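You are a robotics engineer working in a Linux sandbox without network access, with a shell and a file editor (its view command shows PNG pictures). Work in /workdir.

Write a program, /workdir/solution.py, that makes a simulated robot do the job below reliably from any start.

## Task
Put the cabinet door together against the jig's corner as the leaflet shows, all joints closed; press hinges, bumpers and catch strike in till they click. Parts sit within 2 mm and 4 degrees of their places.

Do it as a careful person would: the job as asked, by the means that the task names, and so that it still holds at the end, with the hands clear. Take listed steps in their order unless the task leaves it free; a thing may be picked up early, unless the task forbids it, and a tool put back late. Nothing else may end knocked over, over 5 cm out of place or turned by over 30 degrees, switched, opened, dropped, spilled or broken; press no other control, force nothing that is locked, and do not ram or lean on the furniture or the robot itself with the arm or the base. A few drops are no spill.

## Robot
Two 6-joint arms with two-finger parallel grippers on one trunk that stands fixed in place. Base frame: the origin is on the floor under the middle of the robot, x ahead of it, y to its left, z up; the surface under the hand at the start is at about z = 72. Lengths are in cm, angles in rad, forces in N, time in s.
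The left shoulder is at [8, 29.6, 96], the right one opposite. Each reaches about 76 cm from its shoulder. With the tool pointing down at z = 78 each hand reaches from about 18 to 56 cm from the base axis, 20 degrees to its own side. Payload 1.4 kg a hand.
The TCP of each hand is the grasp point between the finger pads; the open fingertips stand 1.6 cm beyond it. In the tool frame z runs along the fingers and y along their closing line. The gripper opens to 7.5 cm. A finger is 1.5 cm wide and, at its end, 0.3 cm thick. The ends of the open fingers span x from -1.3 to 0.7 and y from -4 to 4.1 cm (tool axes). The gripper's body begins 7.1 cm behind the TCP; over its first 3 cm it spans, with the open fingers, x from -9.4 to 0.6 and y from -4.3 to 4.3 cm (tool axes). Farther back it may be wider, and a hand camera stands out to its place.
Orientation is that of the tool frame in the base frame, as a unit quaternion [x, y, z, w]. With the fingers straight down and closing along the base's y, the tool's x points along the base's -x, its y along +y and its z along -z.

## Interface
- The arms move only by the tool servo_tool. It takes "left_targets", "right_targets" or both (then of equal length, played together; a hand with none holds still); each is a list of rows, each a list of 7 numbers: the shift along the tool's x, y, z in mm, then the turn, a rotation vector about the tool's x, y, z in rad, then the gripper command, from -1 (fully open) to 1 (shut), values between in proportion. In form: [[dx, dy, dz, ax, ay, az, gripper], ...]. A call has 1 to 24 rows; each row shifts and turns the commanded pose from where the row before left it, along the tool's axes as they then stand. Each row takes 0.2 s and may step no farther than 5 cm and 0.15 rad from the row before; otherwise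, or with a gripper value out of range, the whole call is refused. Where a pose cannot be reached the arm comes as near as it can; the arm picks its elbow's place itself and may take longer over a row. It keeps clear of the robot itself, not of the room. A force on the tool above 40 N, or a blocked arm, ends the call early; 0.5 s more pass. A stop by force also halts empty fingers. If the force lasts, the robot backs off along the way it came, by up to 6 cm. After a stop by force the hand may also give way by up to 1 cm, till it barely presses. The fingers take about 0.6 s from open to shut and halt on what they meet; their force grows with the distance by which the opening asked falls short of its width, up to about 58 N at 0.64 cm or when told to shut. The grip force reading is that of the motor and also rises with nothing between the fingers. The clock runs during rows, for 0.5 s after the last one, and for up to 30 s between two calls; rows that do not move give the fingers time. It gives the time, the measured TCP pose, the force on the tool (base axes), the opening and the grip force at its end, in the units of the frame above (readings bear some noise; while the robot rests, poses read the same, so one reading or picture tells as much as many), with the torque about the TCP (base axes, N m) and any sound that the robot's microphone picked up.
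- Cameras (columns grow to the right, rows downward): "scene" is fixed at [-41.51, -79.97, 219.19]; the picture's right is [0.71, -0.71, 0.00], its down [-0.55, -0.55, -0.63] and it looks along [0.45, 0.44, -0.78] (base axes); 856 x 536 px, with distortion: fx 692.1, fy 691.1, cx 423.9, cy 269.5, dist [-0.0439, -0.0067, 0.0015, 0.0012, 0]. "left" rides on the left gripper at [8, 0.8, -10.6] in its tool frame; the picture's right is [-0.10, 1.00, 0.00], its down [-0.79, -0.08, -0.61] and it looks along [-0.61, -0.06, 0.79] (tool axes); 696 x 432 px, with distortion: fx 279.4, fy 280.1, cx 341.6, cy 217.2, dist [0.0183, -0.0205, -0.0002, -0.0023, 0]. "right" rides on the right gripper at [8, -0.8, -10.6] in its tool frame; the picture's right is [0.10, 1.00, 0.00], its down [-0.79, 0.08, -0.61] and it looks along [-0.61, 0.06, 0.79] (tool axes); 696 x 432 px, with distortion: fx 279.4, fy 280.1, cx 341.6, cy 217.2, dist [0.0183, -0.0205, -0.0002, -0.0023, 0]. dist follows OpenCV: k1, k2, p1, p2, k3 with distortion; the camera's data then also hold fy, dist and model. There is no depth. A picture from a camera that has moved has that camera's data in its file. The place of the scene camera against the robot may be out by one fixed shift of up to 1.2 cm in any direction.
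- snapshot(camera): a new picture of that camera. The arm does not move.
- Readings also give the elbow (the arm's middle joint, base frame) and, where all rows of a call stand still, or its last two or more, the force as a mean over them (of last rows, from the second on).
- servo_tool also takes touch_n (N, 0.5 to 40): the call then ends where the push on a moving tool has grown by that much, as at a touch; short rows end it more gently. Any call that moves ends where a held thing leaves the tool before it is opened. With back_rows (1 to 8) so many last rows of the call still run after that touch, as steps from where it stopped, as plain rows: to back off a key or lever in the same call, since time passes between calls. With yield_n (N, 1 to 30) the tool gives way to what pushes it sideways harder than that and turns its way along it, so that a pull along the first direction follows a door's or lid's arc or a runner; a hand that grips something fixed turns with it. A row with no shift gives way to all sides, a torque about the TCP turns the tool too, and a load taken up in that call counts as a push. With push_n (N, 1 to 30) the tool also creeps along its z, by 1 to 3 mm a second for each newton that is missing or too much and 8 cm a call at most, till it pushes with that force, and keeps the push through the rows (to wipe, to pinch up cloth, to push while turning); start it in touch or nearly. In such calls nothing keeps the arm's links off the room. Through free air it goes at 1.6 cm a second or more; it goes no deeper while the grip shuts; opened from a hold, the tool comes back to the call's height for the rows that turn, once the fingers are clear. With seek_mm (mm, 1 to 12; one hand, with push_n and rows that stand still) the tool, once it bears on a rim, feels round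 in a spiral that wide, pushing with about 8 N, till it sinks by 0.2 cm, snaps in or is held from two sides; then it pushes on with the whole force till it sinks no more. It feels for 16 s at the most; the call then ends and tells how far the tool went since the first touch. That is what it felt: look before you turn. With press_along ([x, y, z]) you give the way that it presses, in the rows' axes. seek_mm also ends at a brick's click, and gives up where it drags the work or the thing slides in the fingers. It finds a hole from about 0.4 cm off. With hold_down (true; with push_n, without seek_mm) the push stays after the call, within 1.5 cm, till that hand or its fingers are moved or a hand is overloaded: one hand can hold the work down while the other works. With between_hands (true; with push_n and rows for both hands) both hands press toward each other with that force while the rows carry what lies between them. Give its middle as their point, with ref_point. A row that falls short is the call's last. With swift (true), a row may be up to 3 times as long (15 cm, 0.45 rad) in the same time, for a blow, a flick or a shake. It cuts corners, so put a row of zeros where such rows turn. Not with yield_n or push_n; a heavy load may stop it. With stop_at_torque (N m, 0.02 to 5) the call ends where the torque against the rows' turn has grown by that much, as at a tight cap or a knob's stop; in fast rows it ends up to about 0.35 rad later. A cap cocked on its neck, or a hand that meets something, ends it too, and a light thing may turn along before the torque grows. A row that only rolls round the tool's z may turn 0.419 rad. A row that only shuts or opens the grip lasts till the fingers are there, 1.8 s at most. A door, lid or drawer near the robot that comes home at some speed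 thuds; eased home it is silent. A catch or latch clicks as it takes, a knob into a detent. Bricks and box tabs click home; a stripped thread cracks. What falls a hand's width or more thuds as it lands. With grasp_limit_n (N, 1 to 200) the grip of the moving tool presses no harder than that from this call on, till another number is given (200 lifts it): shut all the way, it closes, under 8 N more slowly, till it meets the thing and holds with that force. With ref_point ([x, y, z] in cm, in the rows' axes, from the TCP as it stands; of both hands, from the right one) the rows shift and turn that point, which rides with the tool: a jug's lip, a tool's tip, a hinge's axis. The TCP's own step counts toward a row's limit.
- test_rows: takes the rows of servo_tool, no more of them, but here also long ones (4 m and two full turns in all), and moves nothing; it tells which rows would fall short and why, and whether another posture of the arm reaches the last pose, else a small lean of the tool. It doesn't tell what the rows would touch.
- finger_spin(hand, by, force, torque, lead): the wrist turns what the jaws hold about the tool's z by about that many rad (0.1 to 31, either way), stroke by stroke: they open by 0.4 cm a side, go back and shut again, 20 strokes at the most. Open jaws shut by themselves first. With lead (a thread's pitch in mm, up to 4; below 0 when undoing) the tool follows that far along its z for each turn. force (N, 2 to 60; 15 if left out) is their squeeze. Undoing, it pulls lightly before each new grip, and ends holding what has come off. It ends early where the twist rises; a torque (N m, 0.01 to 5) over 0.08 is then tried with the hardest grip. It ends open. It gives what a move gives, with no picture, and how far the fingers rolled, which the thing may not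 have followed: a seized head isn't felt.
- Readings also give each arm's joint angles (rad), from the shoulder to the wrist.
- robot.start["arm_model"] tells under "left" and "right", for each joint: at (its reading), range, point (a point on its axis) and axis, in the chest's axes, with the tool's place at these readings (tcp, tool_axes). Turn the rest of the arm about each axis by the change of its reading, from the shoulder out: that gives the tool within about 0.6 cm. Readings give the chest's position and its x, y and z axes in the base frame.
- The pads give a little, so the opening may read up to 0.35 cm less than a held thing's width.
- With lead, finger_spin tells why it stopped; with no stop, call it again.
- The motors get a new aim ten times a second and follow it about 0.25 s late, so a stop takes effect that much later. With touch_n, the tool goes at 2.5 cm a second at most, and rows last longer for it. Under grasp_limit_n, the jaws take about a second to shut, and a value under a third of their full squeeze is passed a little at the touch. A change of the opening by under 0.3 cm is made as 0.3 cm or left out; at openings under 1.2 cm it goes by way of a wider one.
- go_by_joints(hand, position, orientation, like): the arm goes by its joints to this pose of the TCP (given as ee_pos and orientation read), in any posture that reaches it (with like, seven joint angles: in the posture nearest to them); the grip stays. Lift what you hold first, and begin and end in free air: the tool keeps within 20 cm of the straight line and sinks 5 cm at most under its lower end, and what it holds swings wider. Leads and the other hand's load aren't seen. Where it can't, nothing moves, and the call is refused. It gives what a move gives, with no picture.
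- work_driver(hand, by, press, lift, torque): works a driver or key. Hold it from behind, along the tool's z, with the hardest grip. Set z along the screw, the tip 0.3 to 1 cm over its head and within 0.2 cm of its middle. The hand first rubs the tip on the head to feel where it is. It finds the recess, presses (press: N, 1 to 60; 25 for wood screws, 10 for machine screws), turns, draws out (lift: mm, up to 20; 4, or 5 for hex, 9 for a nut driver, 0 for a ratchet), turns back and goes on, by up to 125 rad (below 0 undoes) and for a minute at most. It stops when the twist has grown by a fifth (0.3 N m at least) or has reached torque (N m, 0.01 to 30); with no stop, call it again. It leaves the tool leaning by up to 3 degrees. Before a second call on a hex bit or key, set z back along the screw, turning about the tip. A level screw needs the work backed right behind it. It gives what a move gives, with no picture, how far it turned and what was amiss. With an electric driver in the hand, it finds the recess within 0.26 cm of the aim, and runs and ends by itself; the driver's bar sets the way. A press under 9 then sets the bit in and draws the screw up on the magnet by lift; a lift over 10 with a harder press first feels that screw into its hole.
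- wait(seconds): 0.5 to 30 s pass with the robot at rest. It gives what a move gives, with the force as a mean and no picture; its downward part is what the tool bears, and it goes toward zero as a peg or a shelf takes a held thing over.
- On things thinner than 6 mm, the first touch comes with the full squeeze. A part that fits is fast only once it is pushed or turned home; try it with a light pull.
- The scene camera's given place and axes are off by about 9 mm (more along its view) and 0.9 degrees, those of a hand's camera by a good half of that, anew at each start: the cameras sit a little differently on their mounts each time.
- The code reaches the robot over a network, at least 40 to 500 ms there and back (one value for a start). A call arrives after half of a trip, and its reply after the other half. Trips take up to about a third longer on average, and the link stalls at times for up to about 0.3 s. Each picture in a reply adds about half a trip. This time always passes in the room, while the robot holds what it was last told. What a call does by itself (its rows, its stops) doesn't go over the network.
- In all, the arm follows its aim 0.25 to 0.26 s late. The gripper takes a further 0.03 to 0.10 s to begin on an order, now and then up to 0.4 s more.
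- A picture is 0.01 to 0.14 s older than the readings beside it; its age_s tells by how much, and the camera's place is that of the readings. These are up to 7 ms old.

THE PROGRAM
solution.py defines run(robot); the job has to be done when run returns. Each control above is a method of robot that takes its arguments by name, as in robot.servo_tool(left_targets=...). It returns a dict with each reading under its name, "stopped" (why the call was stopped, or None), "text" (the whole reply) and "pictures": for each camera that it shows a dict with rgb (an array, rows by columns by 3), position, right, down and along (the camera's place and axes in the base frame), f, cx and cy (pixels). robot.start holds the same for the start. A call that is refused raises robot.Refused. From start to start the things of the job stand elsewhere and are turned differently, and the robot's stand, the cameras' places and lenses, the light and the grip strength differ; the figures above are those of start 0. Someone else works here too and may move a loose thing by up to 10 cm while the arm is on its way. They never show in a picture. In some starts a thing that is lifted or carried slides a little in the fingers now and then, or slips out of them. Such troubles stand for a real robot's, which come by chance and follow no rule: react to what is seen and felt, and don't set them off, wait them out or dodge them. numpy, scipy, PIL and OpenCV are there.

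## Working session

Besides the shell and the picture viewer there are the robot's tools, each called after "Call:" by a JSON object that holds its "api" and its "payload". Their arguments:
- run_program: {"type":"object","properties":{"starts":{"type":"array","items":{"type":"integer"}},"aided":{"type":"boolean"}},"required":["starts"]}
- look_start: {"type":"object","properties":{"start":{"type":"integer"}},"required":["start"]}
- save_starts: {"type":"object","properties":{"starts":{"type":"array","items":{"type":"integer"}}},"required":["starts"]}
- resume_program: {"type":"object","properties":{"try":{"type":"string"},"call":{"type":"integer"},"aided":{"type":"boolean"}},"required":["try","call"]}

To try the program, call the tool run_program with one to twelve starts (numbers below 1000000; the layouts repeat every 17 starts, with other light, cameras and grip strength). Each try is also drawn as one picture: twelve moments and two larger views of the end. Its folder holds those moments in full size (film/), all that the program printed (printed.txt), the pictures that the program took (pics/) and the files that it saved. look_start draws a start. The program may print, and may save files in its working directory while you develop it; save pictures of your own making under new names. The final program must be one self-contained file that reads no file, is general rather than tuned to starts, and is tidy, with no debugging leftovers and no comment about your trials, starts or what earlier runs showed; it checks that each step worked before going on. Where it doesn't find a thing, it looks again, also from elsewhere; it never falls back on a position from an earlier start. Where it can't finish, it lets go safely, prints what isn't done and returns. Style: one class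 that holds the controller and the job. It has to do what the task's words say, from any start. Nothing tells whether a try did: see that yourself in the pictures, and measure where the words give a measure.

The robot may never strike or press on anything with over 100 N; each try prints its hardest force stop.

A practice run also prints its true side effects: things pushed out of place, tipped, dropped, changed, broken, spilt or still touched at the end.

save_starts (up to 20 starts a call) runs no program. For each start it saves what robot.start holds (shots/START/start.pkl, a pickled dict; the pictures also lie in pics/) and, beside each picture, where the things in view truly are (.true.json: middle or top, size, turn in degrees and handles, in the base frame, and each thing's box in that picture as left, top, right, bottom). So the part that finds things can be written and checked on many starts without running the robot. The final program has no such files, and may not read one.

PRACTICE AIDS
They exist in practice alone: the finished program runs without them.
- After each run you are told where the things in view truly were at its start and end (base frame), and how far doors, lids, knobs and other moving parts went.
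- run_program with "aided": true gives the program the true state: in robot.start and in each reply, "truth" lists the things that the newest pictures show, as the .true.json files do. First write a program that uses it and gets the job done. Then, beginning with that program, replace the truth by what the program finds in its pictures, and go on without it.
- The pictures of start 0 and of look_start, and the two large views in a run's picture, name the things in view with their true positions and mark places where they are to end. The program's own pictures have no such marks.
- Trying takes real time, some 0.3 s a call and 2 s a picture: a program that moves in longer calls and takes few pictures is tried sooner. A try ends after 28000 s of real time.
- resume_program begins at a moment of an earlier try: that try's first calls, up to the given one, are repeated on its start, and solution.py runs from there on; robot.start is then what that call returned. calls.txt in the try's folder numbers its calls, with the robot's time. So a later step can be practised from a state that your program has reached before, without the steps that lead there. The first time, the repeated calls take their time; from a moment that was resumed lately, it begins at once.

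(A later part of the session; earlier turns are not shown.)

Call:
{"api": "run_program", "payload": {"starts": [14]}}

```text
start 14: the program ran to its end; ended at 23 s after 19 calls; force stops 0; side effects: none; picture: runs/003_start14/film.png
truly, at the start (base frame, cm): hinge stile middle [37.3, 41.1, 72.9], turned -2.0 degrees; catch stile middle [37.4, 32.4, 72.9], turned 1.0 degrees; door rail middle [35.0, 51.5, 72.9], turned -92.0 degrees; door rail middle [59.7, 50.3, 72.9], turned -78.0 degrees; door plank middle [37.7, -11.2, 73.2], turned 4.0 degrees; door plank middle [37.0, -20.7, 73.2], turned 2.0 degrees; door plank middle [38.6, -31.2, 72.8], turned 4.0 degrees; cup hinge middle [66.0, -25.9, 73.1], turned -140.0 degrees; cup hinge middle [64.1, -16.4, 73.1], turned -112.0 degrees; press-in bumper middle [38.4, 9.9, 73.3], turned -80.0 degrees; catch strike middle [51.7, -21.9, 72.9], turned -156.0 degrees; press-in bumper middle [49.0, 5.5, 73.3], turned -125.0 degrees; door leaflet middle [63.4, 12.5, 85.3], turned -90.0 degrees
truly, at the end (base frame, cm): hinge stile middle [37.3, 41.1, 72.9], turned -2.0 degrees; catch stile middle [37.4, 32.4, 72.9], turned 1.0 degrees; door rail middle [35.0, 51.5, 72.9], turned -92.0 degrees; door rail middle [59.7, 50.3, 72.9], turned -78.0 degrees; door plank middle [37.7, -11.2, 73.2], turned 4.0 degrees; door plank middle [37.0, -20.7, 73.2], turned 2.0 degrees; door plank middle [38.6, -31.2, 72.8], turned 4.0 degrees; cup hinge middle [66.0, -25.9, 73.1], turned -140.0 degrees; cup hinge middle [64.1, -16.4, 73.1], turned -112.0 degrees; press-in bumper middle [38.4, 9.9, 73.3], turned -80.0 degrees; catch strike middle [51.7, -21.9, 72.9], turned -156.0 degrees; press-in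 bumper middle [49.0, 5.5, 73.3], turned -125.0 degrees; door leaflet middle [63.4, 12.5, 85.3], turned -90.0 degrees
 angles', 'left_elbow', 'right_ee_pos', 'right_orientation', 'right_ft_force', 'right_moment', 'right_opening', 'right_finger_force', 'right_joint angles', 'right_elbow', "left joints allow a turn about the tool's z of", 'chest position', 'chest axes', 'pictures'] <class 'dict'>
left t 4.3 real 4.0 err [ 0.28  0.16 -0.24] [-0.409  0.562  0.062] None [] [2.2, -0.7, 1.4] [0.209, 0.187, 0.0, 1.789, 0.314, 1.728, 0.145]
snap ['stopped', 'text', 'taken', 'pictures'] 2.111654281616211
left t 6.4 real 3.1 err [0.32 0.01 0.12] [-0.104  0.306 -0.048] None [] [4.1, -0.1, 1.2] [0.248, 0.127, 0.0, 2.229, -0.068, 1.756, 0.162]
snap ['stopped', 'text', 'taken', 'pictures'] 2.7428362369537354
left t 8.7 real 3.7 err [0.07 0.07 0.05] [-0.208  0.098 -0.097] None [] [-3.8, 2.3, -2.1] [0.459, 0.305, 0.0, 1.625, 0.394, 1.913, 0.309]
snap ['stopped', 'text', 'taken', 'pictures'] 1.9029500484466553
left t 10.8 real 3.3 err [ 0.07 -0.05 -0.22] [-0.104  0.458 -0.048] None [] [1.3, 0.2, 0.5] [0.524, 0.262, 0.0, 2.061, 0.026, 1.958, 0.358]
snap ['stopped', 'text', 'taken', 'pictures'] 1.9952731132507324
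left t 12.7 real 3.2 err [-2.74  4.86 -4.58] [-0.208  0.202 -0.097] None [] [-2.6, 1.3, -0.7] [0.604, 0.356, 0.0, 1.733, 0.279, 2.016, 0.421]
snap ['stopped', 'text', 'taken', 'pictures'] 2.7453575134277344
left t 14.9 real 3.3 err [-1.53  4.9  -2.13] [-0.36  -0.055 -0.041] None [] [0.4, 0.3, 0.4] [0.661, 0.351, 0.0, 2.026, 0.007, 2.056, 0.466]
snap ['stopped', 'text', 'taken', 'pictures'] 2.2059073448181152
left t 18.1 real 5.5 err [-1.8   5.07 -2.48] [-0.115 -0.115  0.   ] None [] [-4.2, -0.3, -3.2] [0.024, 0.363, 0.0, 1.414, 1.365, 1.569, 0.026]
[38.21, 29.08, 97.52] 19.1
[38.22, 29.08, 97.52] 20.1
[38.22, 29.08, 97.53] 21.2
time: 23.1
left_ee_pos: [38.23, 29.08, 97.53]
left_orientation: [-0.001, 1.0, 0.0, 0.001]
left_ft_force: [-1.9, 0.7, -1.7]
left_mean force: [-1.65, -0.08, -0.89]
left_moment: [0.0, 0.01, 0.02]
left_opening: 7.5
left_finger_force: 0.1
left_joint angles: [0.024, 0.363, 0.0, 1.412, 1.363, 1.571, 0.026]
left_elbow: [17.39, 29.69, 120.7]
right_ee_pos: [26.87, -4.14, 98.26]
right_orientation: [0.0, 1.0, -0.005, -0.004]
right_ft_force: [0.5, -0.3, 0.7]
right_mean force: [-0.04, -0.11, 0.4]
right_moment: [-0.04, 0.05, -0.01]
right_opening: 7.5
right_finger_force: 0.0
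right_joint angles: [0.798, 0.36, 0.0, 1.391, 1.403, 1.573, 0.798]
right_elbow: [13.91, -21.9, 120.7]
chest position: [0.02, -0.01, 95.99]
chest axes: [[1.0, 0.0, 0.0], [0.0, 1.0, 0.0], [0.0, 0.0, 1.0]]
```

```bash
cd /workdir; ls runs/003_start14 runs/003_start14/*/; head -c 4500 runs/003_start14/printed.txt; head -c 1200 runs/003_start14/calls.txt; python3 -c "
import cv2,glob,numpy as np
fs=sorted(glob.glob('runs/003_start14/pics/*left.png'))[-6:]
ims=[cv2.imread(f)[::-1,::-1] for f in fs]
cv2.imwrite('v/a.png',np.vstack([np.hstack(ims[j:j+2]) for j in (0,2,4)]))"
```

```text
runs/003_start14:
calls.txt
film
film.png
pics
printed.txt
solution.py

runs/003_start14/film/:
00_0s.png
01_0s.png
02_6s.png
03_6s.png
04_13s.png
05_13s.png
06_18s.png
07_18s.png
08_23s.png
09_23s.png
10_23s.png
11_23s.png

runs/003_start14/pics/:
000_left.json
000_left.png
000_right.json
000_right.png
000_scene.json
000_scene.png
004_left.json
004_left.png
007_left.json
007_left.png
009_left.json
009_left.png
011_left.json
011_left.png
014_left.json
014_left.png
016_left.json
016_left.png
['Refused', '__class__', '__delattr__', '__dict__', '__dir__', '__doc__', '__eq__', '__firstlineno__', '__format__', '__ge__', '__getattr__', '__getattribute__', '__getstate__', '__gt__', '__hash__', '__init__', '__init_subclass__', '__le__', '__lt__', '__module__', '__ne__', '__new__', '__reduce__', '__reduce_ex__', '__repr__', '__setattr__', '__sizeof__', '__static_attributes__', '__str__', '__subclasshook__', '__weakref__', '_answer', '_n', 'start'] /workdir/runs/003_start14 3.13.15 (main, Aug  5 2026, 12:25:43) [GCC 15.3.0] 2
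{'stopped': None, 'text': 'every row is in reach', 'every row is in reach': '', 'pictures': {}}
left t 1.8 real 3.6 err [-0.34 -0.03 -0.08] [-0.344  0.344 -0.229] None [] [-5.0, 2.4, -3.2] [0.154, 0.463, 0.0, 1.176, 1.506, 1.564, 0.152]
time: 1.8
left_ee_pos: [39.66, 23.97, 99.92]
left_orientation: [0.002, 1.0, -0.003, -0.003]
left_ft_force: [-5.0, 2.4, -3.2]
left_moment: [-0.02, -0.01, -0.1]
left_opening: 7.5
left_finger_force: 0.0
left_joint angles: [0.154, 0.463, 0.0, 1.176, 1.506, 1.564, 0.152]
left_elbow: [19.59, 27.89, 119.6]
right_ee_pos: [27.05, -3.94, 98.22]
right_orientation: [0.0, 1.0, -0.001, 0.0]
right_ft_force: [0.0, 0.4, 0.4]
right_moment: [0.02, -0.03, -0.01]
right_opening: 7.5
right_finger_force: 0.0
right_joint angles: [0.798, 0.36, 0.0, 1.391, 1.393, 1.573, 0.798]
right_elbow: [13.91, -21.9, 120.7]
left joints allow a turn about the tool's z of: [2.269, -1.92]
chest position: [0.02, -0.01, 95.99]
chest axes: [[1.0, 0.0, 0.0], [0.0, 1.0, 0.0], [0.0, 0.0, 1.0]] ['stopped', 'text', 'time', 'left_ee_pos', 'left_orientation', 'left_ft_force', 'left_moment', 'left_opening', 'left_finger_force', 'left_joint angles', 'left_elbow', 'right_ee_pos', 'right_orientation', 'right_ft_force', 'right_moment', 'right_opening', 'right_finger_force', 'right_joint angles', 'right_elbow', "left joints allow a turn about the tool's z of", 'chest position', 'chest axes', 'pictures'] <class 'dict'>
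left t 4.3 real 4.0 err [ 0.28  0.16 -0.24] [-0.409  0.562  0.062] None [] [2.2, -0.7, 1.4] [0.209, 0.187, 0.0, 1.789, 0.314, 1.728, 0.145]
snap ['stopped', 'text', 'taken', 'pictures'] 2.111654281616211
left t 6.4 real 3.1 err [0.32 0.01 0.12] [-0.104  0.306 -0.048] None [] [4.1, -0.1, 1.2] [0.248, 0.127, 0.0, 2.229, -0.068, 1.756, 0.162]
snap ['stopped', 'text', 'taken', 'pictures'] 2.7428362369537354
left t 8.7 real 3.7 err [0.07 0.07 0.05] [-0.208  0.098 -0.097] None [] [-3.8, 2.3, -2.1] [0.459, 0.305, 0.0, 1.625, 0.394, 1.913, 0.309]
snap ['stopped', 'text', 'taken', 'pictures'] 1.9029500484466553
left t 10.8 real 3.3 err [ 0.07 -0.05 -0.22] [-0.104  0.458 -0.048] None [] [1.3, 0.2, 0.5] [0.524, 0.262, 0.0, 2.061, 0.026, 1.958, 0.358]
snap ['stopped', 'text', 'taken', 'pictures'] 1.9952731132507324
left t 12.7 real 3.2 err [-2.74  4.86 -4.58] [-0.208  0.202 -0.097] None [] [-2.6, 1.3, -0.7] [0.604, 0.356, 0.0, 1.733, 0.279, 2.016, 0.421]
snap ['stopped', 'text', 'taken', 'pictures'] 2.7453575134277344
left t 14.9 real 3.3 err [-1.53  4.9  -2.13] [-0.36  -0.055 -0.041] None [] [0.4, 0.3, 0.4] [0.661, 0.351, 0.0, 2.026, 0.007, 2.056, 0.466]
snap ['stopped', 'text', 'taken', 'pictures'] 2.2059073448181152
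left t 18.1 real 5.5 err [-1.8   5.07 -2.48] [-0.115 -0.115  0.   ] None [] [-4.2, -0.3, -3.2] [0.024, 0.363, 0.0, 1.414, 1.365, 1.569, 0.026]
[38.21, 29.08, 97.52] 19.1
[38.22, 29.08, 97.52] 20.1
[38.22, 29.08, 97.53] 21.2
time: 23.1
left_ee_pos: [38.23, 29.08, 97.53]
left_orientation: [-0.001, 1.0, 0.0, 0.001]
left_ft_force: [-1.9, 0.7, -1.7]
left_mean force: [-1.65, -0.08, -0.89]
left_moment: [0.0, 0.01, 0.02]
left_opening: 7.5
left_finger_force: 0.1
left_joint angles: [0.024, 0.363, 0.0, 1.412, 1.363, 1.571, 0.026]
left_elbow: [17.39, 29.69, 120.7]
right_ee_pos: [26.87, -4.14, 98.26]
right_orientation: [0.0, 1.0, -0.005, -0.004]
right_ft_force: [0.5, -0.3, 0.7]
right_mean force: [-0.04, -0.11, 0.4]
right_moment: [-0.04, 0.05, -0.01]
right_opening: 7.5
right_finger_force: 0.0
right_joint angles: [0.798, 0.36, 0.0, 1.391, 1.403, 1.573, 0.798]
right_elbow: [13.91, -21.9, 120.7]
chest position: [0.02, -0.01, 95.99]
chest axes: [[1.0, 0.0, 0.0], [0.0, 1.0, 0.0], [0.0, 0.0, 1.0]]
1 0.2 s test_rows
2 1.8 s servo_tool
3 4.3 s servo_tool
4 4.6 s snapshot
5 6.4 s servo_tool
6 6.7 s snapshot
7 8.7 s servo_tool
8 9.0 s snapshot
9 10.8 s servo_tool
10 11.1 s snapshot
11 12.7 s servo_tool
12 13.1 s snapshot
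13 14.9 s servo_tool
14 15.2 s snapshot
15 18.1 s servo_tool
16 19.1 s servo_tool
17 20.1 s servo_tool
18 21.2 s servo_tool
19 23.1 s wait
```

View /workdir/v/a.png

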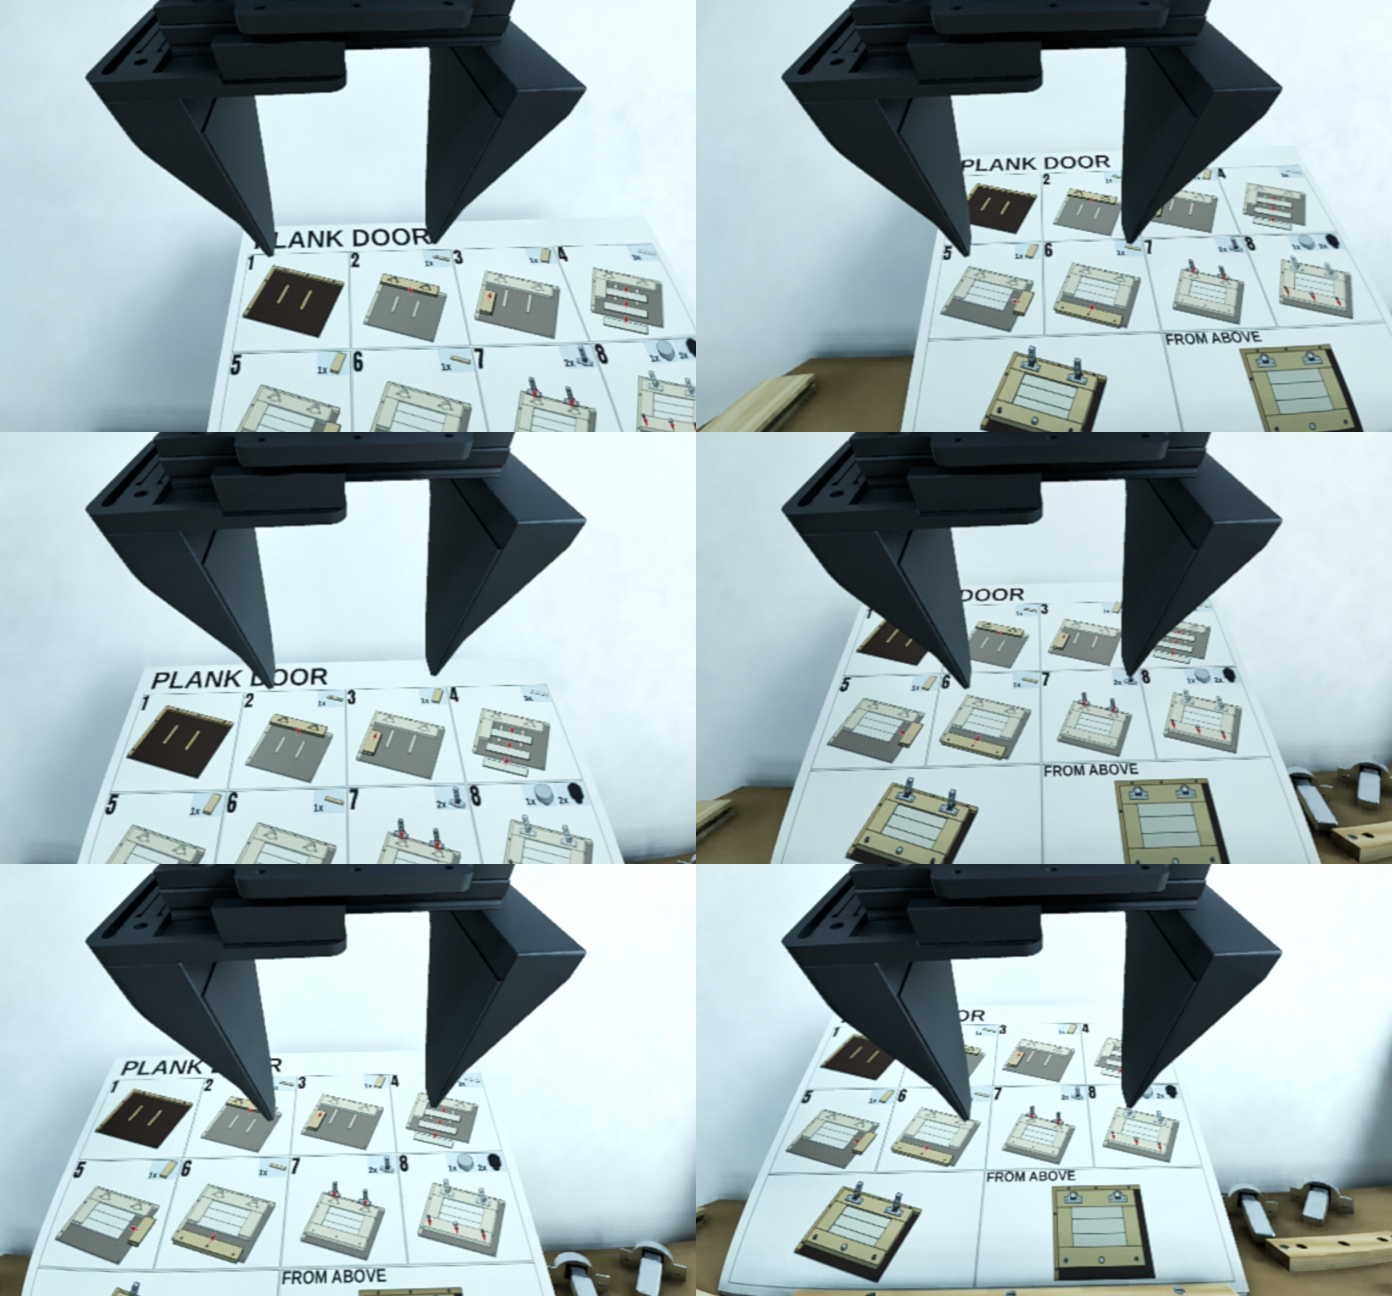

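```bash
cd /workdir; python3 -c "
import cv2,glob,numpy as np
a=cv2.imread('runs/003_start14/pics/014_left.png')[::-1,::-1]
b=cv2.imread('runs/003_start14/pics/016_left.png')[::-1,::-1]
c=cv2.imread('runs/003_start14/pics/009_left.png')[::-1,::-1]
f=lambda im,s:cv2.resize(im,None,fx=s,fy=s,interpolation=cv2.INTER_CUBIC)
cv2.imwrite('v/a.png',np.vstack([f(c[250:360,110:570],3),f(a[280:410,50:510],3),f(b[300:432,50:510],3)]))"
```

```text
(no output)
```

View /workdir/v/a.png

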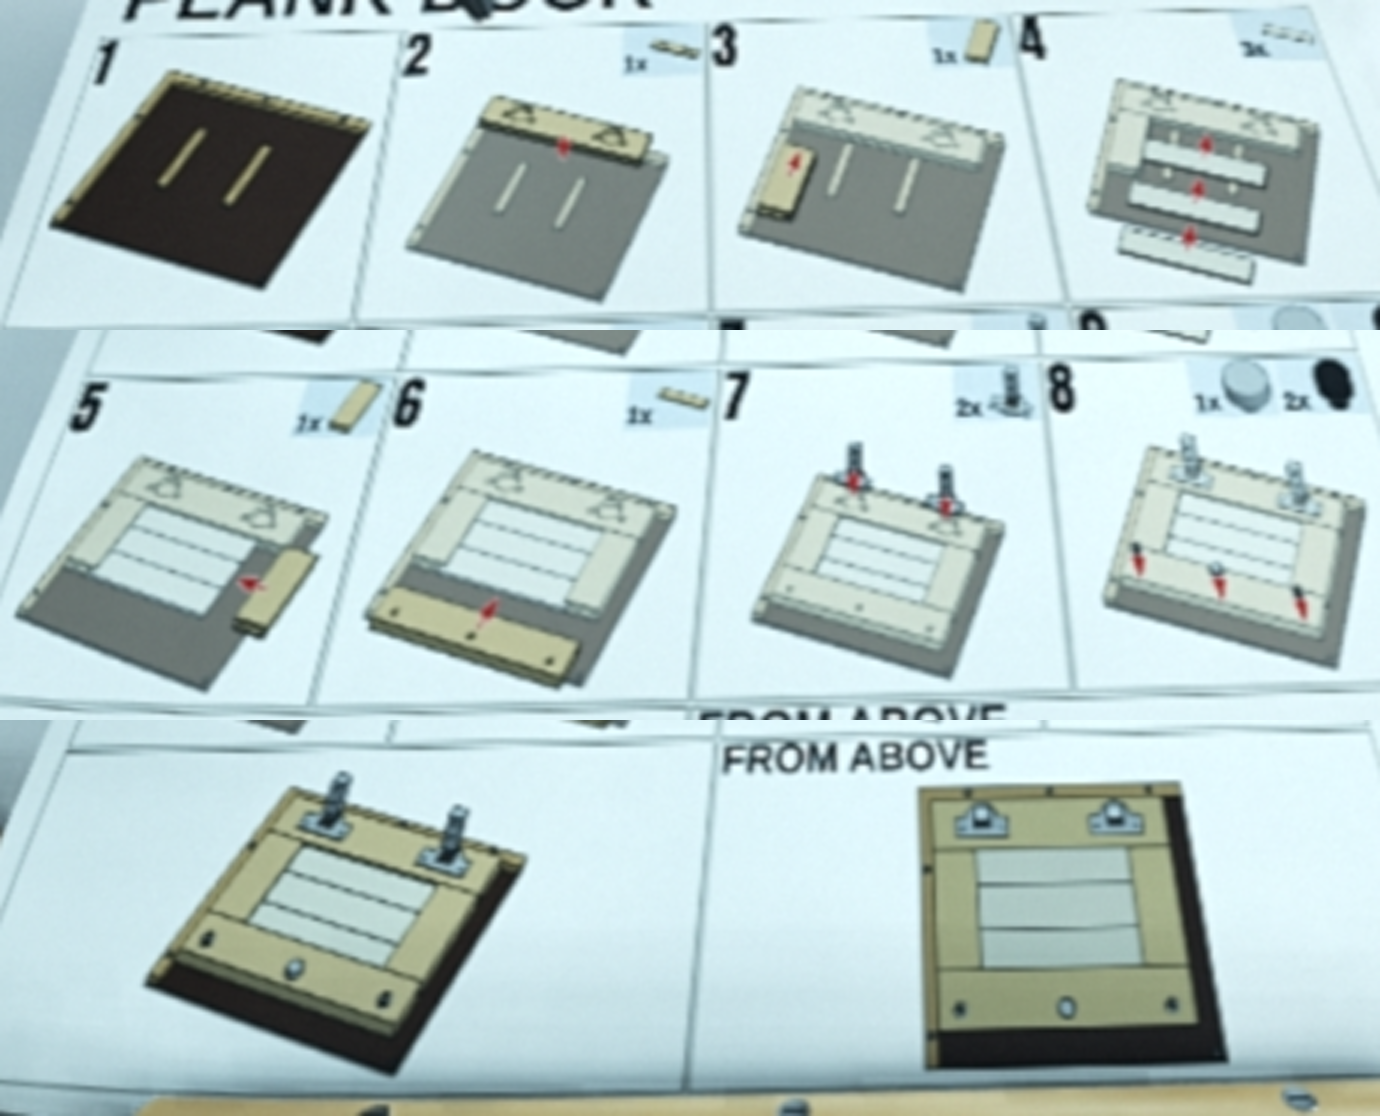

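Call:
{"api": "save_starts", "payload": {"starts": [17,18,19,20,21,22,23,24,25,26,27,28,29,30,31,32,33]}}

```text
shots/17: start.pkl, pics/000_scene.true.json, pics/000_right.true.json, pics/000_left.true.json
shots/18: start.pkl, pics/000_scene.true.json, pics/000_right.true.json, pics/000_left.true.json
shots/19: start.pkl, pics/000_scene.true.json, pics/000_right.true.json, pics/000_left.true.json
shots/20: start.pkl, pics/000_scene.true.json, pics/000_right.true.json, pics/000_left.true.json
shots/21: start.pkl, pics/000_scene.true.json, pics/000_right.true.json, pics/000_left.true.json
shots/22: start.pkl, pics/000_scene.true.json, pics/000_right.true.json, pics/000_left.true.json
shots/23: start.pkl, pics/000_scene.true.json, pics/000_right.true.json, pics/000_left.true.json
shots/24: start.pkl, pics/000_scene.true.json, pics/000_right.true.json, pics/000_left.true.json
shots/25: start.pkl, pics/000_scene.true.json, pics/000_right.true.json, pics/000_left.true.json
shots/26: start.pkl, pics/000_scene.true.json, pics/000_right.true.json, pics/000_left.true.json
shots/27: start.pkl, pics/000_scene.true.json, pics/000_right.true.json, pics/000_left.true.json
shots/28: start.pkl, pics/000_scene.true.json, pics/000_right.true.json, pics/000_left.true.json
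shots/29: start.pkl, pics/000_scene.true.json, pics/000_right.true.json, pics/000_left.true.json
shots/30: start.pkl, pics/000_scene.true.json, pics/000_right.true.json, pics/000_left.true.json
shots/31: start.pkl, pics/000_scene.true.json, pics/000_right.true.json, pics/000_left.true.json
shots/32: start.pkl, pics/000_scene.true.json, pics/000_right.true.json, pics/000_left.true.json
shots/33: start.pkl, pics/000_scene.true.json, pics/000_right.true.json, pics/000_left.true.json
```

```bash
cd /workdir; cat > dev/kin.py <<'E'
import numpy as np, pickle, json
from scipy.spatial.transform import Rotation as Rot
np.set_printoptions(precision=3, suppress=True, linewidth=200)
def rot(v):
    v=np.asarray(v,float); a=np.sqrt(v@v)
    if a<1e-12: return np.eye(3)
    x,y,z=v/a; K=np.array([[0,-z,y],[z,0,-x],[-y,x,0]])
    return np.eye(3)+np.sin(a)*K+(1-np.cos(a))*K@K
def log(R): return Rot.from_matrix(R).as_rotvec()
J=[0,1,3,4,5,6]
class Arm:
    def __init__(s,start,h):
        m=start['arm_model'][h]; c=np.array([0,0,96.])
        s.q0=np.array(m['at'])[J]; s.rng=np.array(m['range'])[J]
        s.pt=np.array(m['point'])[J]+c; s.ax=np.array(m['axis'])[J]; s.ax/=np.linalg.norm(s.ax,axis=1)[:,None]
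        s.p=np.array(m['tcp'])+c; s.R=Rot.from_matrix(np.array(m['tool_axes']).T).as_matrix()
    def fk(s,q,full=False):
        R=np.eye(3);t=np.zeros(3);P=[];A=[]
        for i in range(6):
            P.append(R@s.pt[i]+t);A.append(R@s.ax[i])
            Ri=rot(s.ax[i]*(q[i]-s.q0[i])); t=t+R@(s.pt[i]-Ri@s.pt[i]); R=R@Ri
        if full: return R@s.p+t,R@s.R,np.array(P),np.array(A)
        return R@s.p+t,R@s.R
    def ik(s,p,R,q=None,it=60):
        q=np.array(s.q0 if q is None else q,float)
        for k in range(it):
            p1,R1,P,A=s.fk(q,True)
            e=np.r_[p-p1,20*log(R@R1.T)]
            if np.abs(e).max()<1e-3: break
            Jm=np.vstack([np.cross(A,p1-P).T,20*A.T])
            d=np.linalg.solve(Jm.T@Jm+0.5*np.eye(6),Jm.T@e)
            q=np.clip(q+d*min(1,.4/np.abs(d).max()),s.rng[:,0],s.rng[:,1])
        return q,np.linalg.norm(e)
DOWN=np.diag([-1.,1,-1])
def R_(yaw=0,pitch=0,roll=0):
    return rot([0,0,np.radians(yaw)])@rot([0,-np.radians(pitch),0])@DOWN@rot([0,0,-np.radians(roll)])
def load(i): return pickle.load(open(f'/workdir/shots/{i}/start.pkl','rb'))
def truth(i):
    th={}
    for c in ('scene','left','right'):
        for t in json.load(open(f'/workdir/shots/{i}/pics/000_{c}.true.json'))['things']:
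            th[(t['name'],tuple(t['centre']))]=t
    return [t for k,t in sorted(th.items())]
E
cd dev; python3 - <<'E'
from kin import *
import cv2
for i in (0,17,1,18,3,20):
    print(i,[(t['name'][-6:],t['centre'][:2],t['yaw']) for t in truth(i) if 'leg' not in t['name']]); d=load(i); print('   ',d['pictures']['scene']['position'],d['left_ee_pos'],d['pictures']['left']['f'],d['pictures']['left']['cx'],d['pictures']['left']['dist'])
for h in('left','right'):
  for i in (0,5):
    a=Arm(load(i),h); p,R,P,A=a.fk([0,0,np.pi/2,np.pi/2,np.pi/2,0],True); print(h,p,R.ravel());print(np.c_[P,A])
a=Arm(load(0),'left')
for i in range(8):
    d=load(i); q=np.array(d['left_joint angles'])[J]; p,R=a.fk(q); print(p-d['left_ee_pos'],np.degrees(log(R@Rot.from_quat(d['left_orientation']).as_matrix().T)))
for h in ('left','right'):
  for i in range(4):
    d=load(i);c=d['pictures'][h];R=Rot.from_quat(d[h+'_orientation']).as_matrix()
    print(h,R.T@(c['position']-d[h+'_ee_pos']),R.T@c['right'],R.T@c['along'])
ims=[cv2.resize(load(i)['pictures']['left' if i%2 else 'right']['rgb'][::-1,::-1,::-1],None,fx=.6,fy=.6,interpolation=cv2.INTER_AREA) for i in range(1,21)]
cv2.imwrite('../v/a.png',np.vstack([np.hstack(ims[j:j+4]) for j in range(0,20,4)]))
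E
```

```text
0 [(' stile', [31.5, 28.3], 0.0), ('strike', [50.4, -36.7], -87.0), (' hinge', [29.9, -36.6], -143.0), (' hinge', [61.8, -20.2], 139.0), (' plank', [28.6, -12.9], -4.0), (' plank', [30.5, -19.7], 0.0), (' plank', [31.7, -27.5], 4.0), ('r rail', [28.1, 50.5], -85.0), ('r rail', [45.5, 49.9], -103.0), (' stile', [38.8, 39.3], 3.0), ('bumper', [46.3, -13.2], 46.0), ('bumper', [47.2, -26.2], 37.0)]
    [-41.51 -79.97 219.19] [30.92, 24.7, 98.72] 279.4 341.6 [ 0.018 -0.021 -0.    -0.002  0.   ]
17 [(' stile', [31.5, 28.3], 0.0), ('strike', [50.4, -36.7], -87.0), (' hinge', [29.9, -36.6], -143.0), (' hinge', [61.8, -20.2], 139.0), (' plank', [28.6, -12.9], -4.0), (' plank', [30.5, -19.7], 0.0), (' plank', [31.7, -27.5], 4.0), ('r rail', [28.1, 50.5], -85.0), ('r rail', [45.5, 49.9], -103.0), (' stile', [38.8, 39.3], 3.0), ('bumper', [46.3, -13.2], 46.0), ('bumper', [47.2, -26.2], 37.0)]
    [  5.31  26.53 179.65] [28.35, 17.6, 102.27] 279.4 341.6 [ 0.018 -0.021 -0.    -0.002  0.   ]
1 [(' stile', [42.4, 25.1], 1.0), ('strike', [72.1, -31.2], -58.0), (' hinge', [53.7, -20.7], -89.0), (' hinge', [54.9, -33.9], -153.0), (' plank', [37.6, -36.2], -1.0), (' plank', [40.5, -24.7], 0.0), (' plank', [40.5, -17.2], 0.0), ('r rail', [35.7, 44.1], -91.0), ('r rail', [57.6, 45.2], -79.0), (' stile', [51.3, 36.0], -2.0), ('bumper', [49.5, -44.7], 82.0), ('bumper', [51.3, 1.3], 81.0)]
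    [ 11.71  12.2  181.61] [33.75, 24.96, 93.77] 279.4 341.6 [ 0.018 -0.021 -0.    -0.002  0.   ]
18 [(' stile', [42.4, 25.1], 1.0), ('strike', [72.1, -31.2], -58.0), (' hinge', [53.7, -20.7], -89.0), (' hinge', [54.9, -33.9], -153.0), (' plank', [37.6, -36.2], -1.0), (' plank', [40.5, -24.7], 0.0), (' plank', [40.5, -17.2], 0.0), ('r rail', [35.7, 44.1], -91.0), ('r rail', [57.6, 45.2], -79.0), (' stile', [51.3, 36.0], -2.0), ('bumper', [49.5, -44.7], 82.0), ('bumper', [51.3, 1.3], 81.0)]
    [ 14.6   -0.37 183.14] [31.65, 23.3, 94.0] 279.4 341.6 [ 0.018 -0.021 -0.    -0.002  0.   ]
3 [(' stile', [47.9, 26.5], 3.0), ('strike', [74.0, -23.3], -67.0), (' hinge', [50.2, -40.2], -87.0), (' hinge', [75.8, -37.7], -41.0), (' plank', [44.1, -31.8], -1.0), (' plank', [47.7, -24.5], 1.0), (' plank', [52.4, -17.3], -4.0), ('r rail', [43.9, 45.6], -95.0), ('r rail', [63.2, 44.6], -104.0), (' stile', [52.5, 35.6], 2.0), ('bumper', [47.6, -3.1], 150.0), ('bumper', [59.4, -35.9], 161.0)]
    [ 16.1   16.54 179.64] [27.67, 18.74, 101.72] 279.4 341.6 [ 0.018 -0.021 -0.    -0.002  0.   ]
20 [(' stile', [47.9, 26.5], 3.0), ('strike', [74.0, -23.3], -67.0), (' hinge', [50.2, -40.2], -87.0), (' hinge', [75.8, -37.7], -41.0), (' plank', [44.1, -31.8], -1.0), (' plank', [47.7, -24.5], 1.0), (' plank', [52.4, -17.3], -4.0), ('r rail', [43.9, 45.6], -95.0), ('r rail', [63.2, 44.6], -104.0), (' stile', [52.5, 35.6], 2.0), ('bumper', [47.6, -3.1], 150.0), ('bumper', [59.4, -35.9], 161.0)]
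    [ 17.76  -2.46 180.02] [35.0, 25.77, 97.87] 279.4 341.6 [ 0.018 -0.021 -0.    -0.002  0.   ]
left [ 28.103  30.004 104.365] [-1.  0. -0.  0.  1.  0.  0.  0. -1.]
[[  6.     30.     91.91    0.      0.     -1.   ]
 [  8.003  30.001  96.      0.      1.      0.   ]
 [  8.     30.    122.403   0.      1.      0.   ]
 [ 32.506  29.999 128.398   0.      1.      0.   ]
 [ 36.453  30.002 120.995   1.     -0.     -0.   ]
 [ 32.504  29.996 117.468   0.     -0.      1.   ]]
left [ 28.101  30.002 104.376] [-1.  0.  0.  0.  1. -0. -0. -0. -1.]
[[  6.     30.     91.91    0.      0.     -1.   ]
 [  7.998  29.998  96.      0.      1.      0.   ]
 [  7.999  29.994 122.401   0.      1.     -0.   ]
 [ 32.499  29.999 128.397   0.      1.     -0.   ]
 [ 36.452  29.997 121.      1.     -0.      0.   ]
 [ 32.5    29.999 117.476  -0.      0.      1.   ]]
right [ 28.1   -30.002 104.363] [-1. -0. -0. -0.  1. -0.  0. -0. -1.]
[[  6.    -30.     91.91    0.      0.      1.   ]
 [  8.005 -30.     96.     -0.      1.      0.   ]
 [  8.005 -29.997 122.397  -0.      1.     -0.   ]
 [ 32.506 -29.997 128.4    -0.      1.     -0.   ]
 [ 36.451 -29.993 120.999  -1.     -0.      0.   ]
 [ 32.496 -30.002 117.469  -0.     -0.     -1.   ]]
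right [ 28.105 -29.994 104.367] [-1.  0.  0.  0.  1.  0. -0.  0. -1.]
[[  6.    -30.     91.91    0.      0.      1.   ]
 [  8.004 -29.997  96.     -0.      1.      0.   ]
 [  8.002 -30.001 122.393  -0.      1.     -0.   ]
 [ 32.504 -29.995 128.396  -0.      1.      0.   ]
 [ 36.452 -29.994 121.004  -1.     -0.     -0.   ]
 [ 32.504 -29.996 117.466   0.      0.     -1.   ]]
[-0.036 -0.031 -0.004] [-0.049  0.058 -0.005]
[-0.001 -0.024  0.006] [ 0.024 -0.077 -0.006]
[-0.02   0.056 -0.018] [0.058 0.127 0.053]
[0.036 0.021 0.008] [-0.006 -0.017 -0.004]
[-0.015 -0.013  0.032] [-0.022  0.047  0.053]
[ 0.003  0.01  -0.003] [ 0.068 -0.061 -0.062]
[0.045 0.028 0.005] [-0.007 -0.133  0.052]
[ 0.026  0.039 -0.003] [ 0.073 -0.035 -0.005]
left [  7.949   0.943 -10.662] [-0.098  0.995 -0.   ] [-0.609 -0.06   0.791]
left [  7.816   0.734 -10.664] [-0.096  0.995 -0.   ] [-0.608 -0.059  0.792]
left [  8.02    0.7   -10.659] [-0.097  0.995  0.001] [-0.608 -0.06   0.792]
left [  8.029   0.847 -10.669] [-0.098  0.995  0.   ] [-0.607 -0.06   0.793]
right [  7.966  -0.787 -10.6  ] [ 0.098  0.995 -0.002] [-0.609  0.061  0.791]
right [  7.934  -0.752 -10.59 ] [0.099 0.995 0.001] [-0.608  0.06   0.792]
right [  7.939  -0.828 -10.605] [ 0.097  0.995 -0.   ] [-0.608  0.059  0.792]
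right [  8.005  -0.83  -10.584] [ 0.097  0.995 -0.001] [-0.608  0.06   0.792]
```

View /workdir/v/a.png

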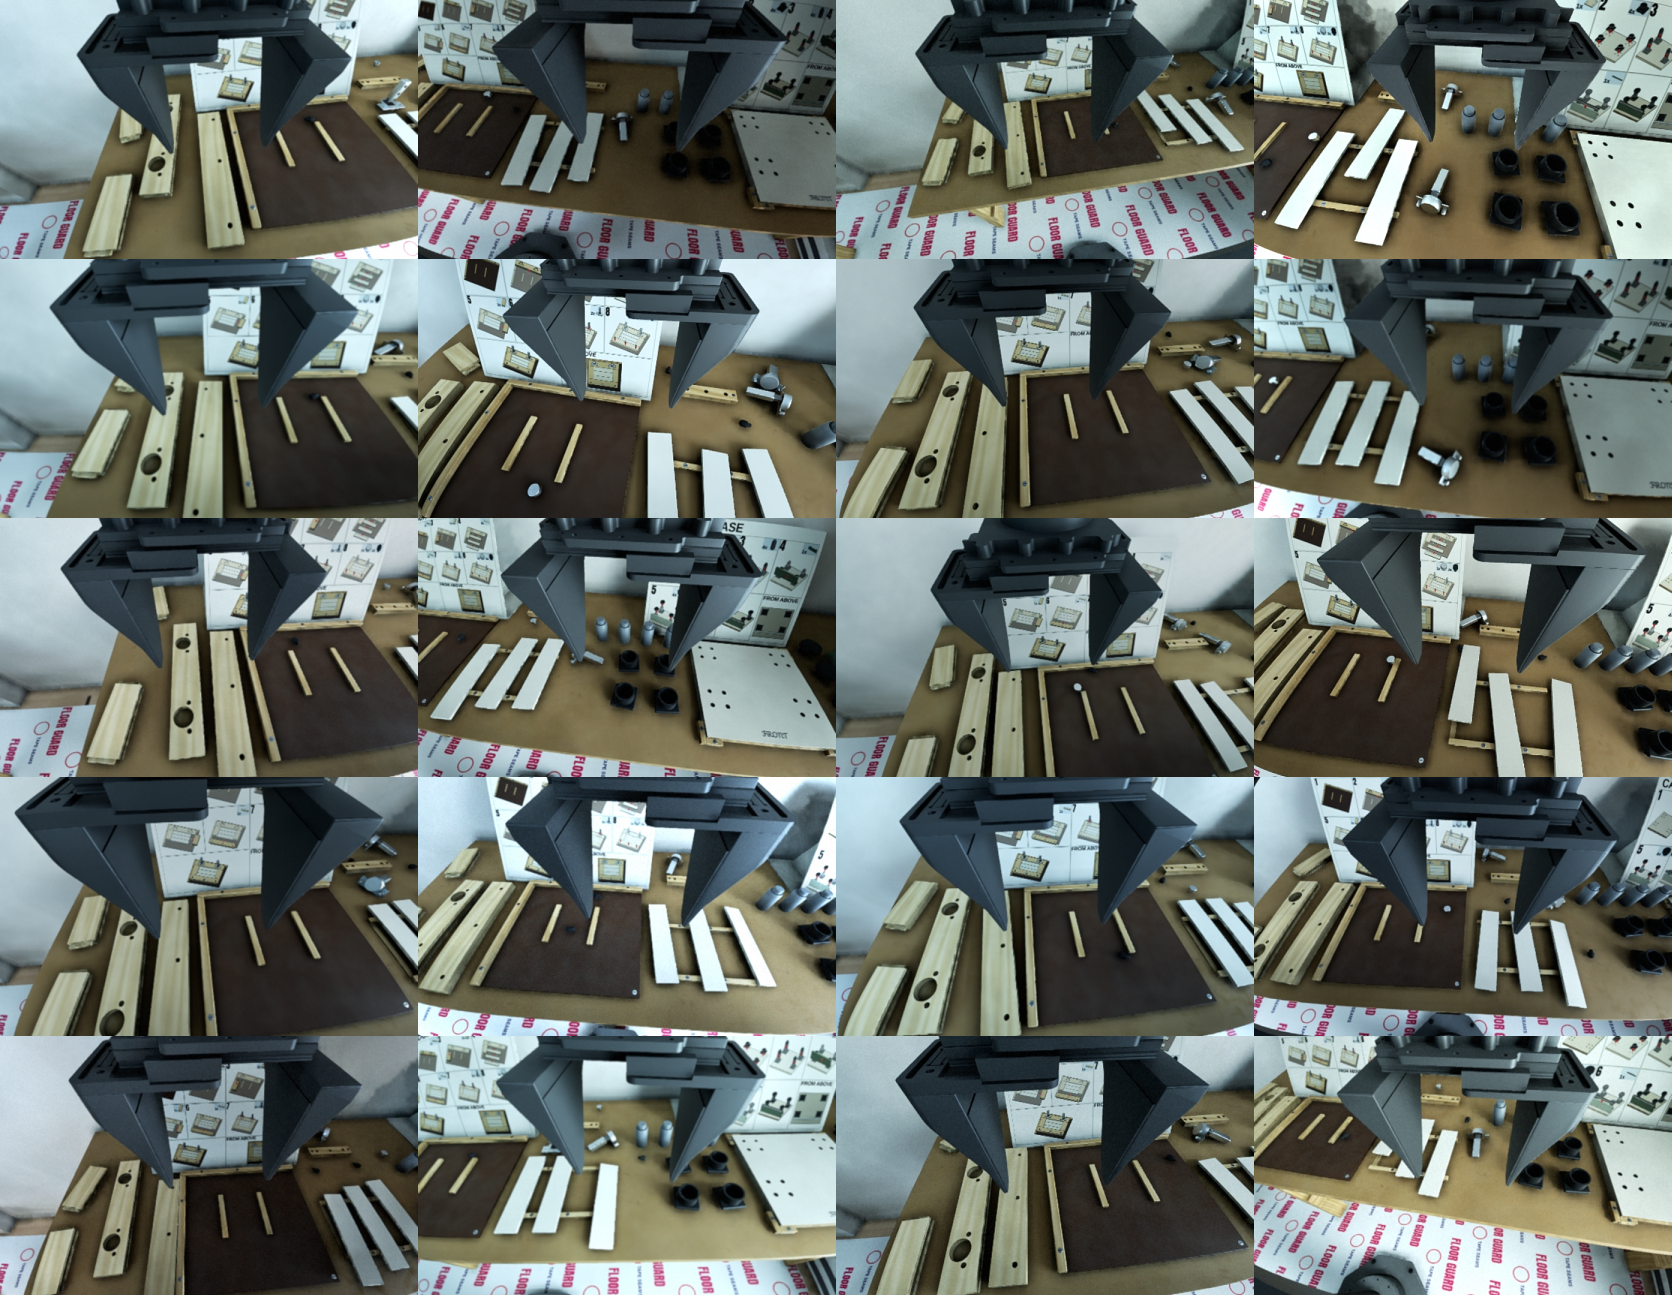

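```bash
cd /workdir; cat > dev/devbot.py <<'E'
import sys; sys.path.insert(0,'/workdir/dev')
from kin import *
import time
class Dev:
    def __init__(s,robot):
        s.r=robot; s.last=robot.start; s.shots=[]; s.g={'left':-1,'right':-1}
        s.arm={h:Arm(robot.start,h) for h in('left','right')}
        s.cmd={h:s.pose(h) for h in s.arm}
    def pose(s,h): return np.array(s.last[h+'_ee_pos']),Rot.from_quat(s.last[h+'_orientation']).as_matrix()
    def q(s,h): return np.array(s.last[h+'_joint angles'])[J]
    def rows(s,h,p,R,n):
        p0,R0=s.cmd[h]; rv=log(R0.T@R); rows=[];Rc=R0
        for i in range(n):
            rows.append(list(Rc.T@(p-p0)/n*10)+list(rv/n)+[s.g[h]]); Rc=Rc@rot(rv/n)
        return rows
    def move(s,goals,step=4.5,still=0,**kw):
        goals={h:(np.array(p,float),R) for h,(p,R) in goals.items()}
        n=max(int(max(np.linalg.norm(p-s.cmd[h][0])/step,np.linalg.norm(log(s.cmd[h][1].T@R))/0.14))+1 for h,(p,R) in goals.items())
        rows={h:s.rows(h,p,R,n)+[[0]*6+[s.g[h]]]*still for h,(p,R) in goals.items()}
        for k in range(0,n+still,24):
            s.last=s.r.servo_tool(**{h+'_targets':v[k:k+24] for h,v in rows.items()},**kw)
        for h,(p,R) in goals.items():
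            s.cmd[h]=(p,R); pm,Rm=s.pose(h)
            if np.linalg.norm(pm-p)>1.5 or s.last['stopped']:
                print('SHORT',h,pm-p,s.last['stopped'],s.last['text'].split('time:')[0], s.last['text'].split('chest axes')[1][60:]); s.cmd[h]=(pm,Rm)
        return s.last
    def grip(s,h,w,n=3):
        s.g[h]=float(np.clip(1-2*w/7.5,-1,1)); s.last=s.r.servo_tool(**{h+'_targets':[[0]*6+[s.g[h]]]*n})
    def snap(s,h,tag=''):
        r=s.r.snapshot(camera=h); c=r['pictures'][h]
        s.shots.append(dict(hand=h,tag=tag,pic=c,read={k:v for k,v in s.last.items() if k not in('pictures','text','truth','arm_model')},truth=r.get('truth'),cmd=s.cmd.get(h)))
        return c
    def save(s):
        pickle.dump(dict(start={k:v for k,v in s.r.start.items()},shots=s.shots),open('log.pkl','wb'))
E
cat > solution.py <<'E'
import sys; sys.path.insert(0,'/workdir/dev')
from devbot import *
def run(robot):
    t0=time.time(); print('t0',t0)
    d=Dev(robot); rng=np.random.default_rng(1)
    d.move({'left':([32,30,96],R_()),'right':([32,-30,96],R_())})
    for i in range(6):
        p,R=d.cmd['left']; d.move({'left':(p+[0,.1,0],R)}); print(d.pose('left')[0]-d.cmd['left'][0],d.last['left_ft_force'])
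    for i in range(6):
        p,R=d.cmd['left']; d.move({'left':(p+[.1,0,0],R)}); print(d.pose('left')[0]-d.cmd['left'][0],d.last['left_ft_force'])
    d.move({'left':([40,45,102],R_(0,55)),'right':([40,-25,102],R_(0,55))},still=1)
    for w in (7.5,5,2.5,0):
        for h in d.arm: d.grip(h,w); d.snap(h,'finger')
    for h in d.arm: d.grip(h,7.5)
    def sample(h):
        sg=1 if h=='left' else -1
        while True:
            p=np.array([rng.uniform(26,48),rng.uniform(12,50) if sg>0 else rng.uniform(-42,-8),rng.uniform(84,97)])
            R=R_(0,rng.uniform(-20,25),rng.uniform(-70,70))
            q,e=d.arm[h].ik(p,R,d.q(h))
            if e<.01 and (np.minimum(q-d.arm[h].rng[:,0],d.arm[h].rng[:,1]-q)>.06).all() and (p+R@[-9.4,0,-7])[0]<54: return p,R
    for k in range(26):
        while True:
            g={h:sample(h) for h in d.arm}
            if g['left'][0][1]-g['right'][0][1]>42: break
        d.move(g,still=2)
        for h in d.arm: d.snap(h,'survey')
    d.save(); print('t1',time.time(),time.time()-t0)
E
```

```text
(no output)
```

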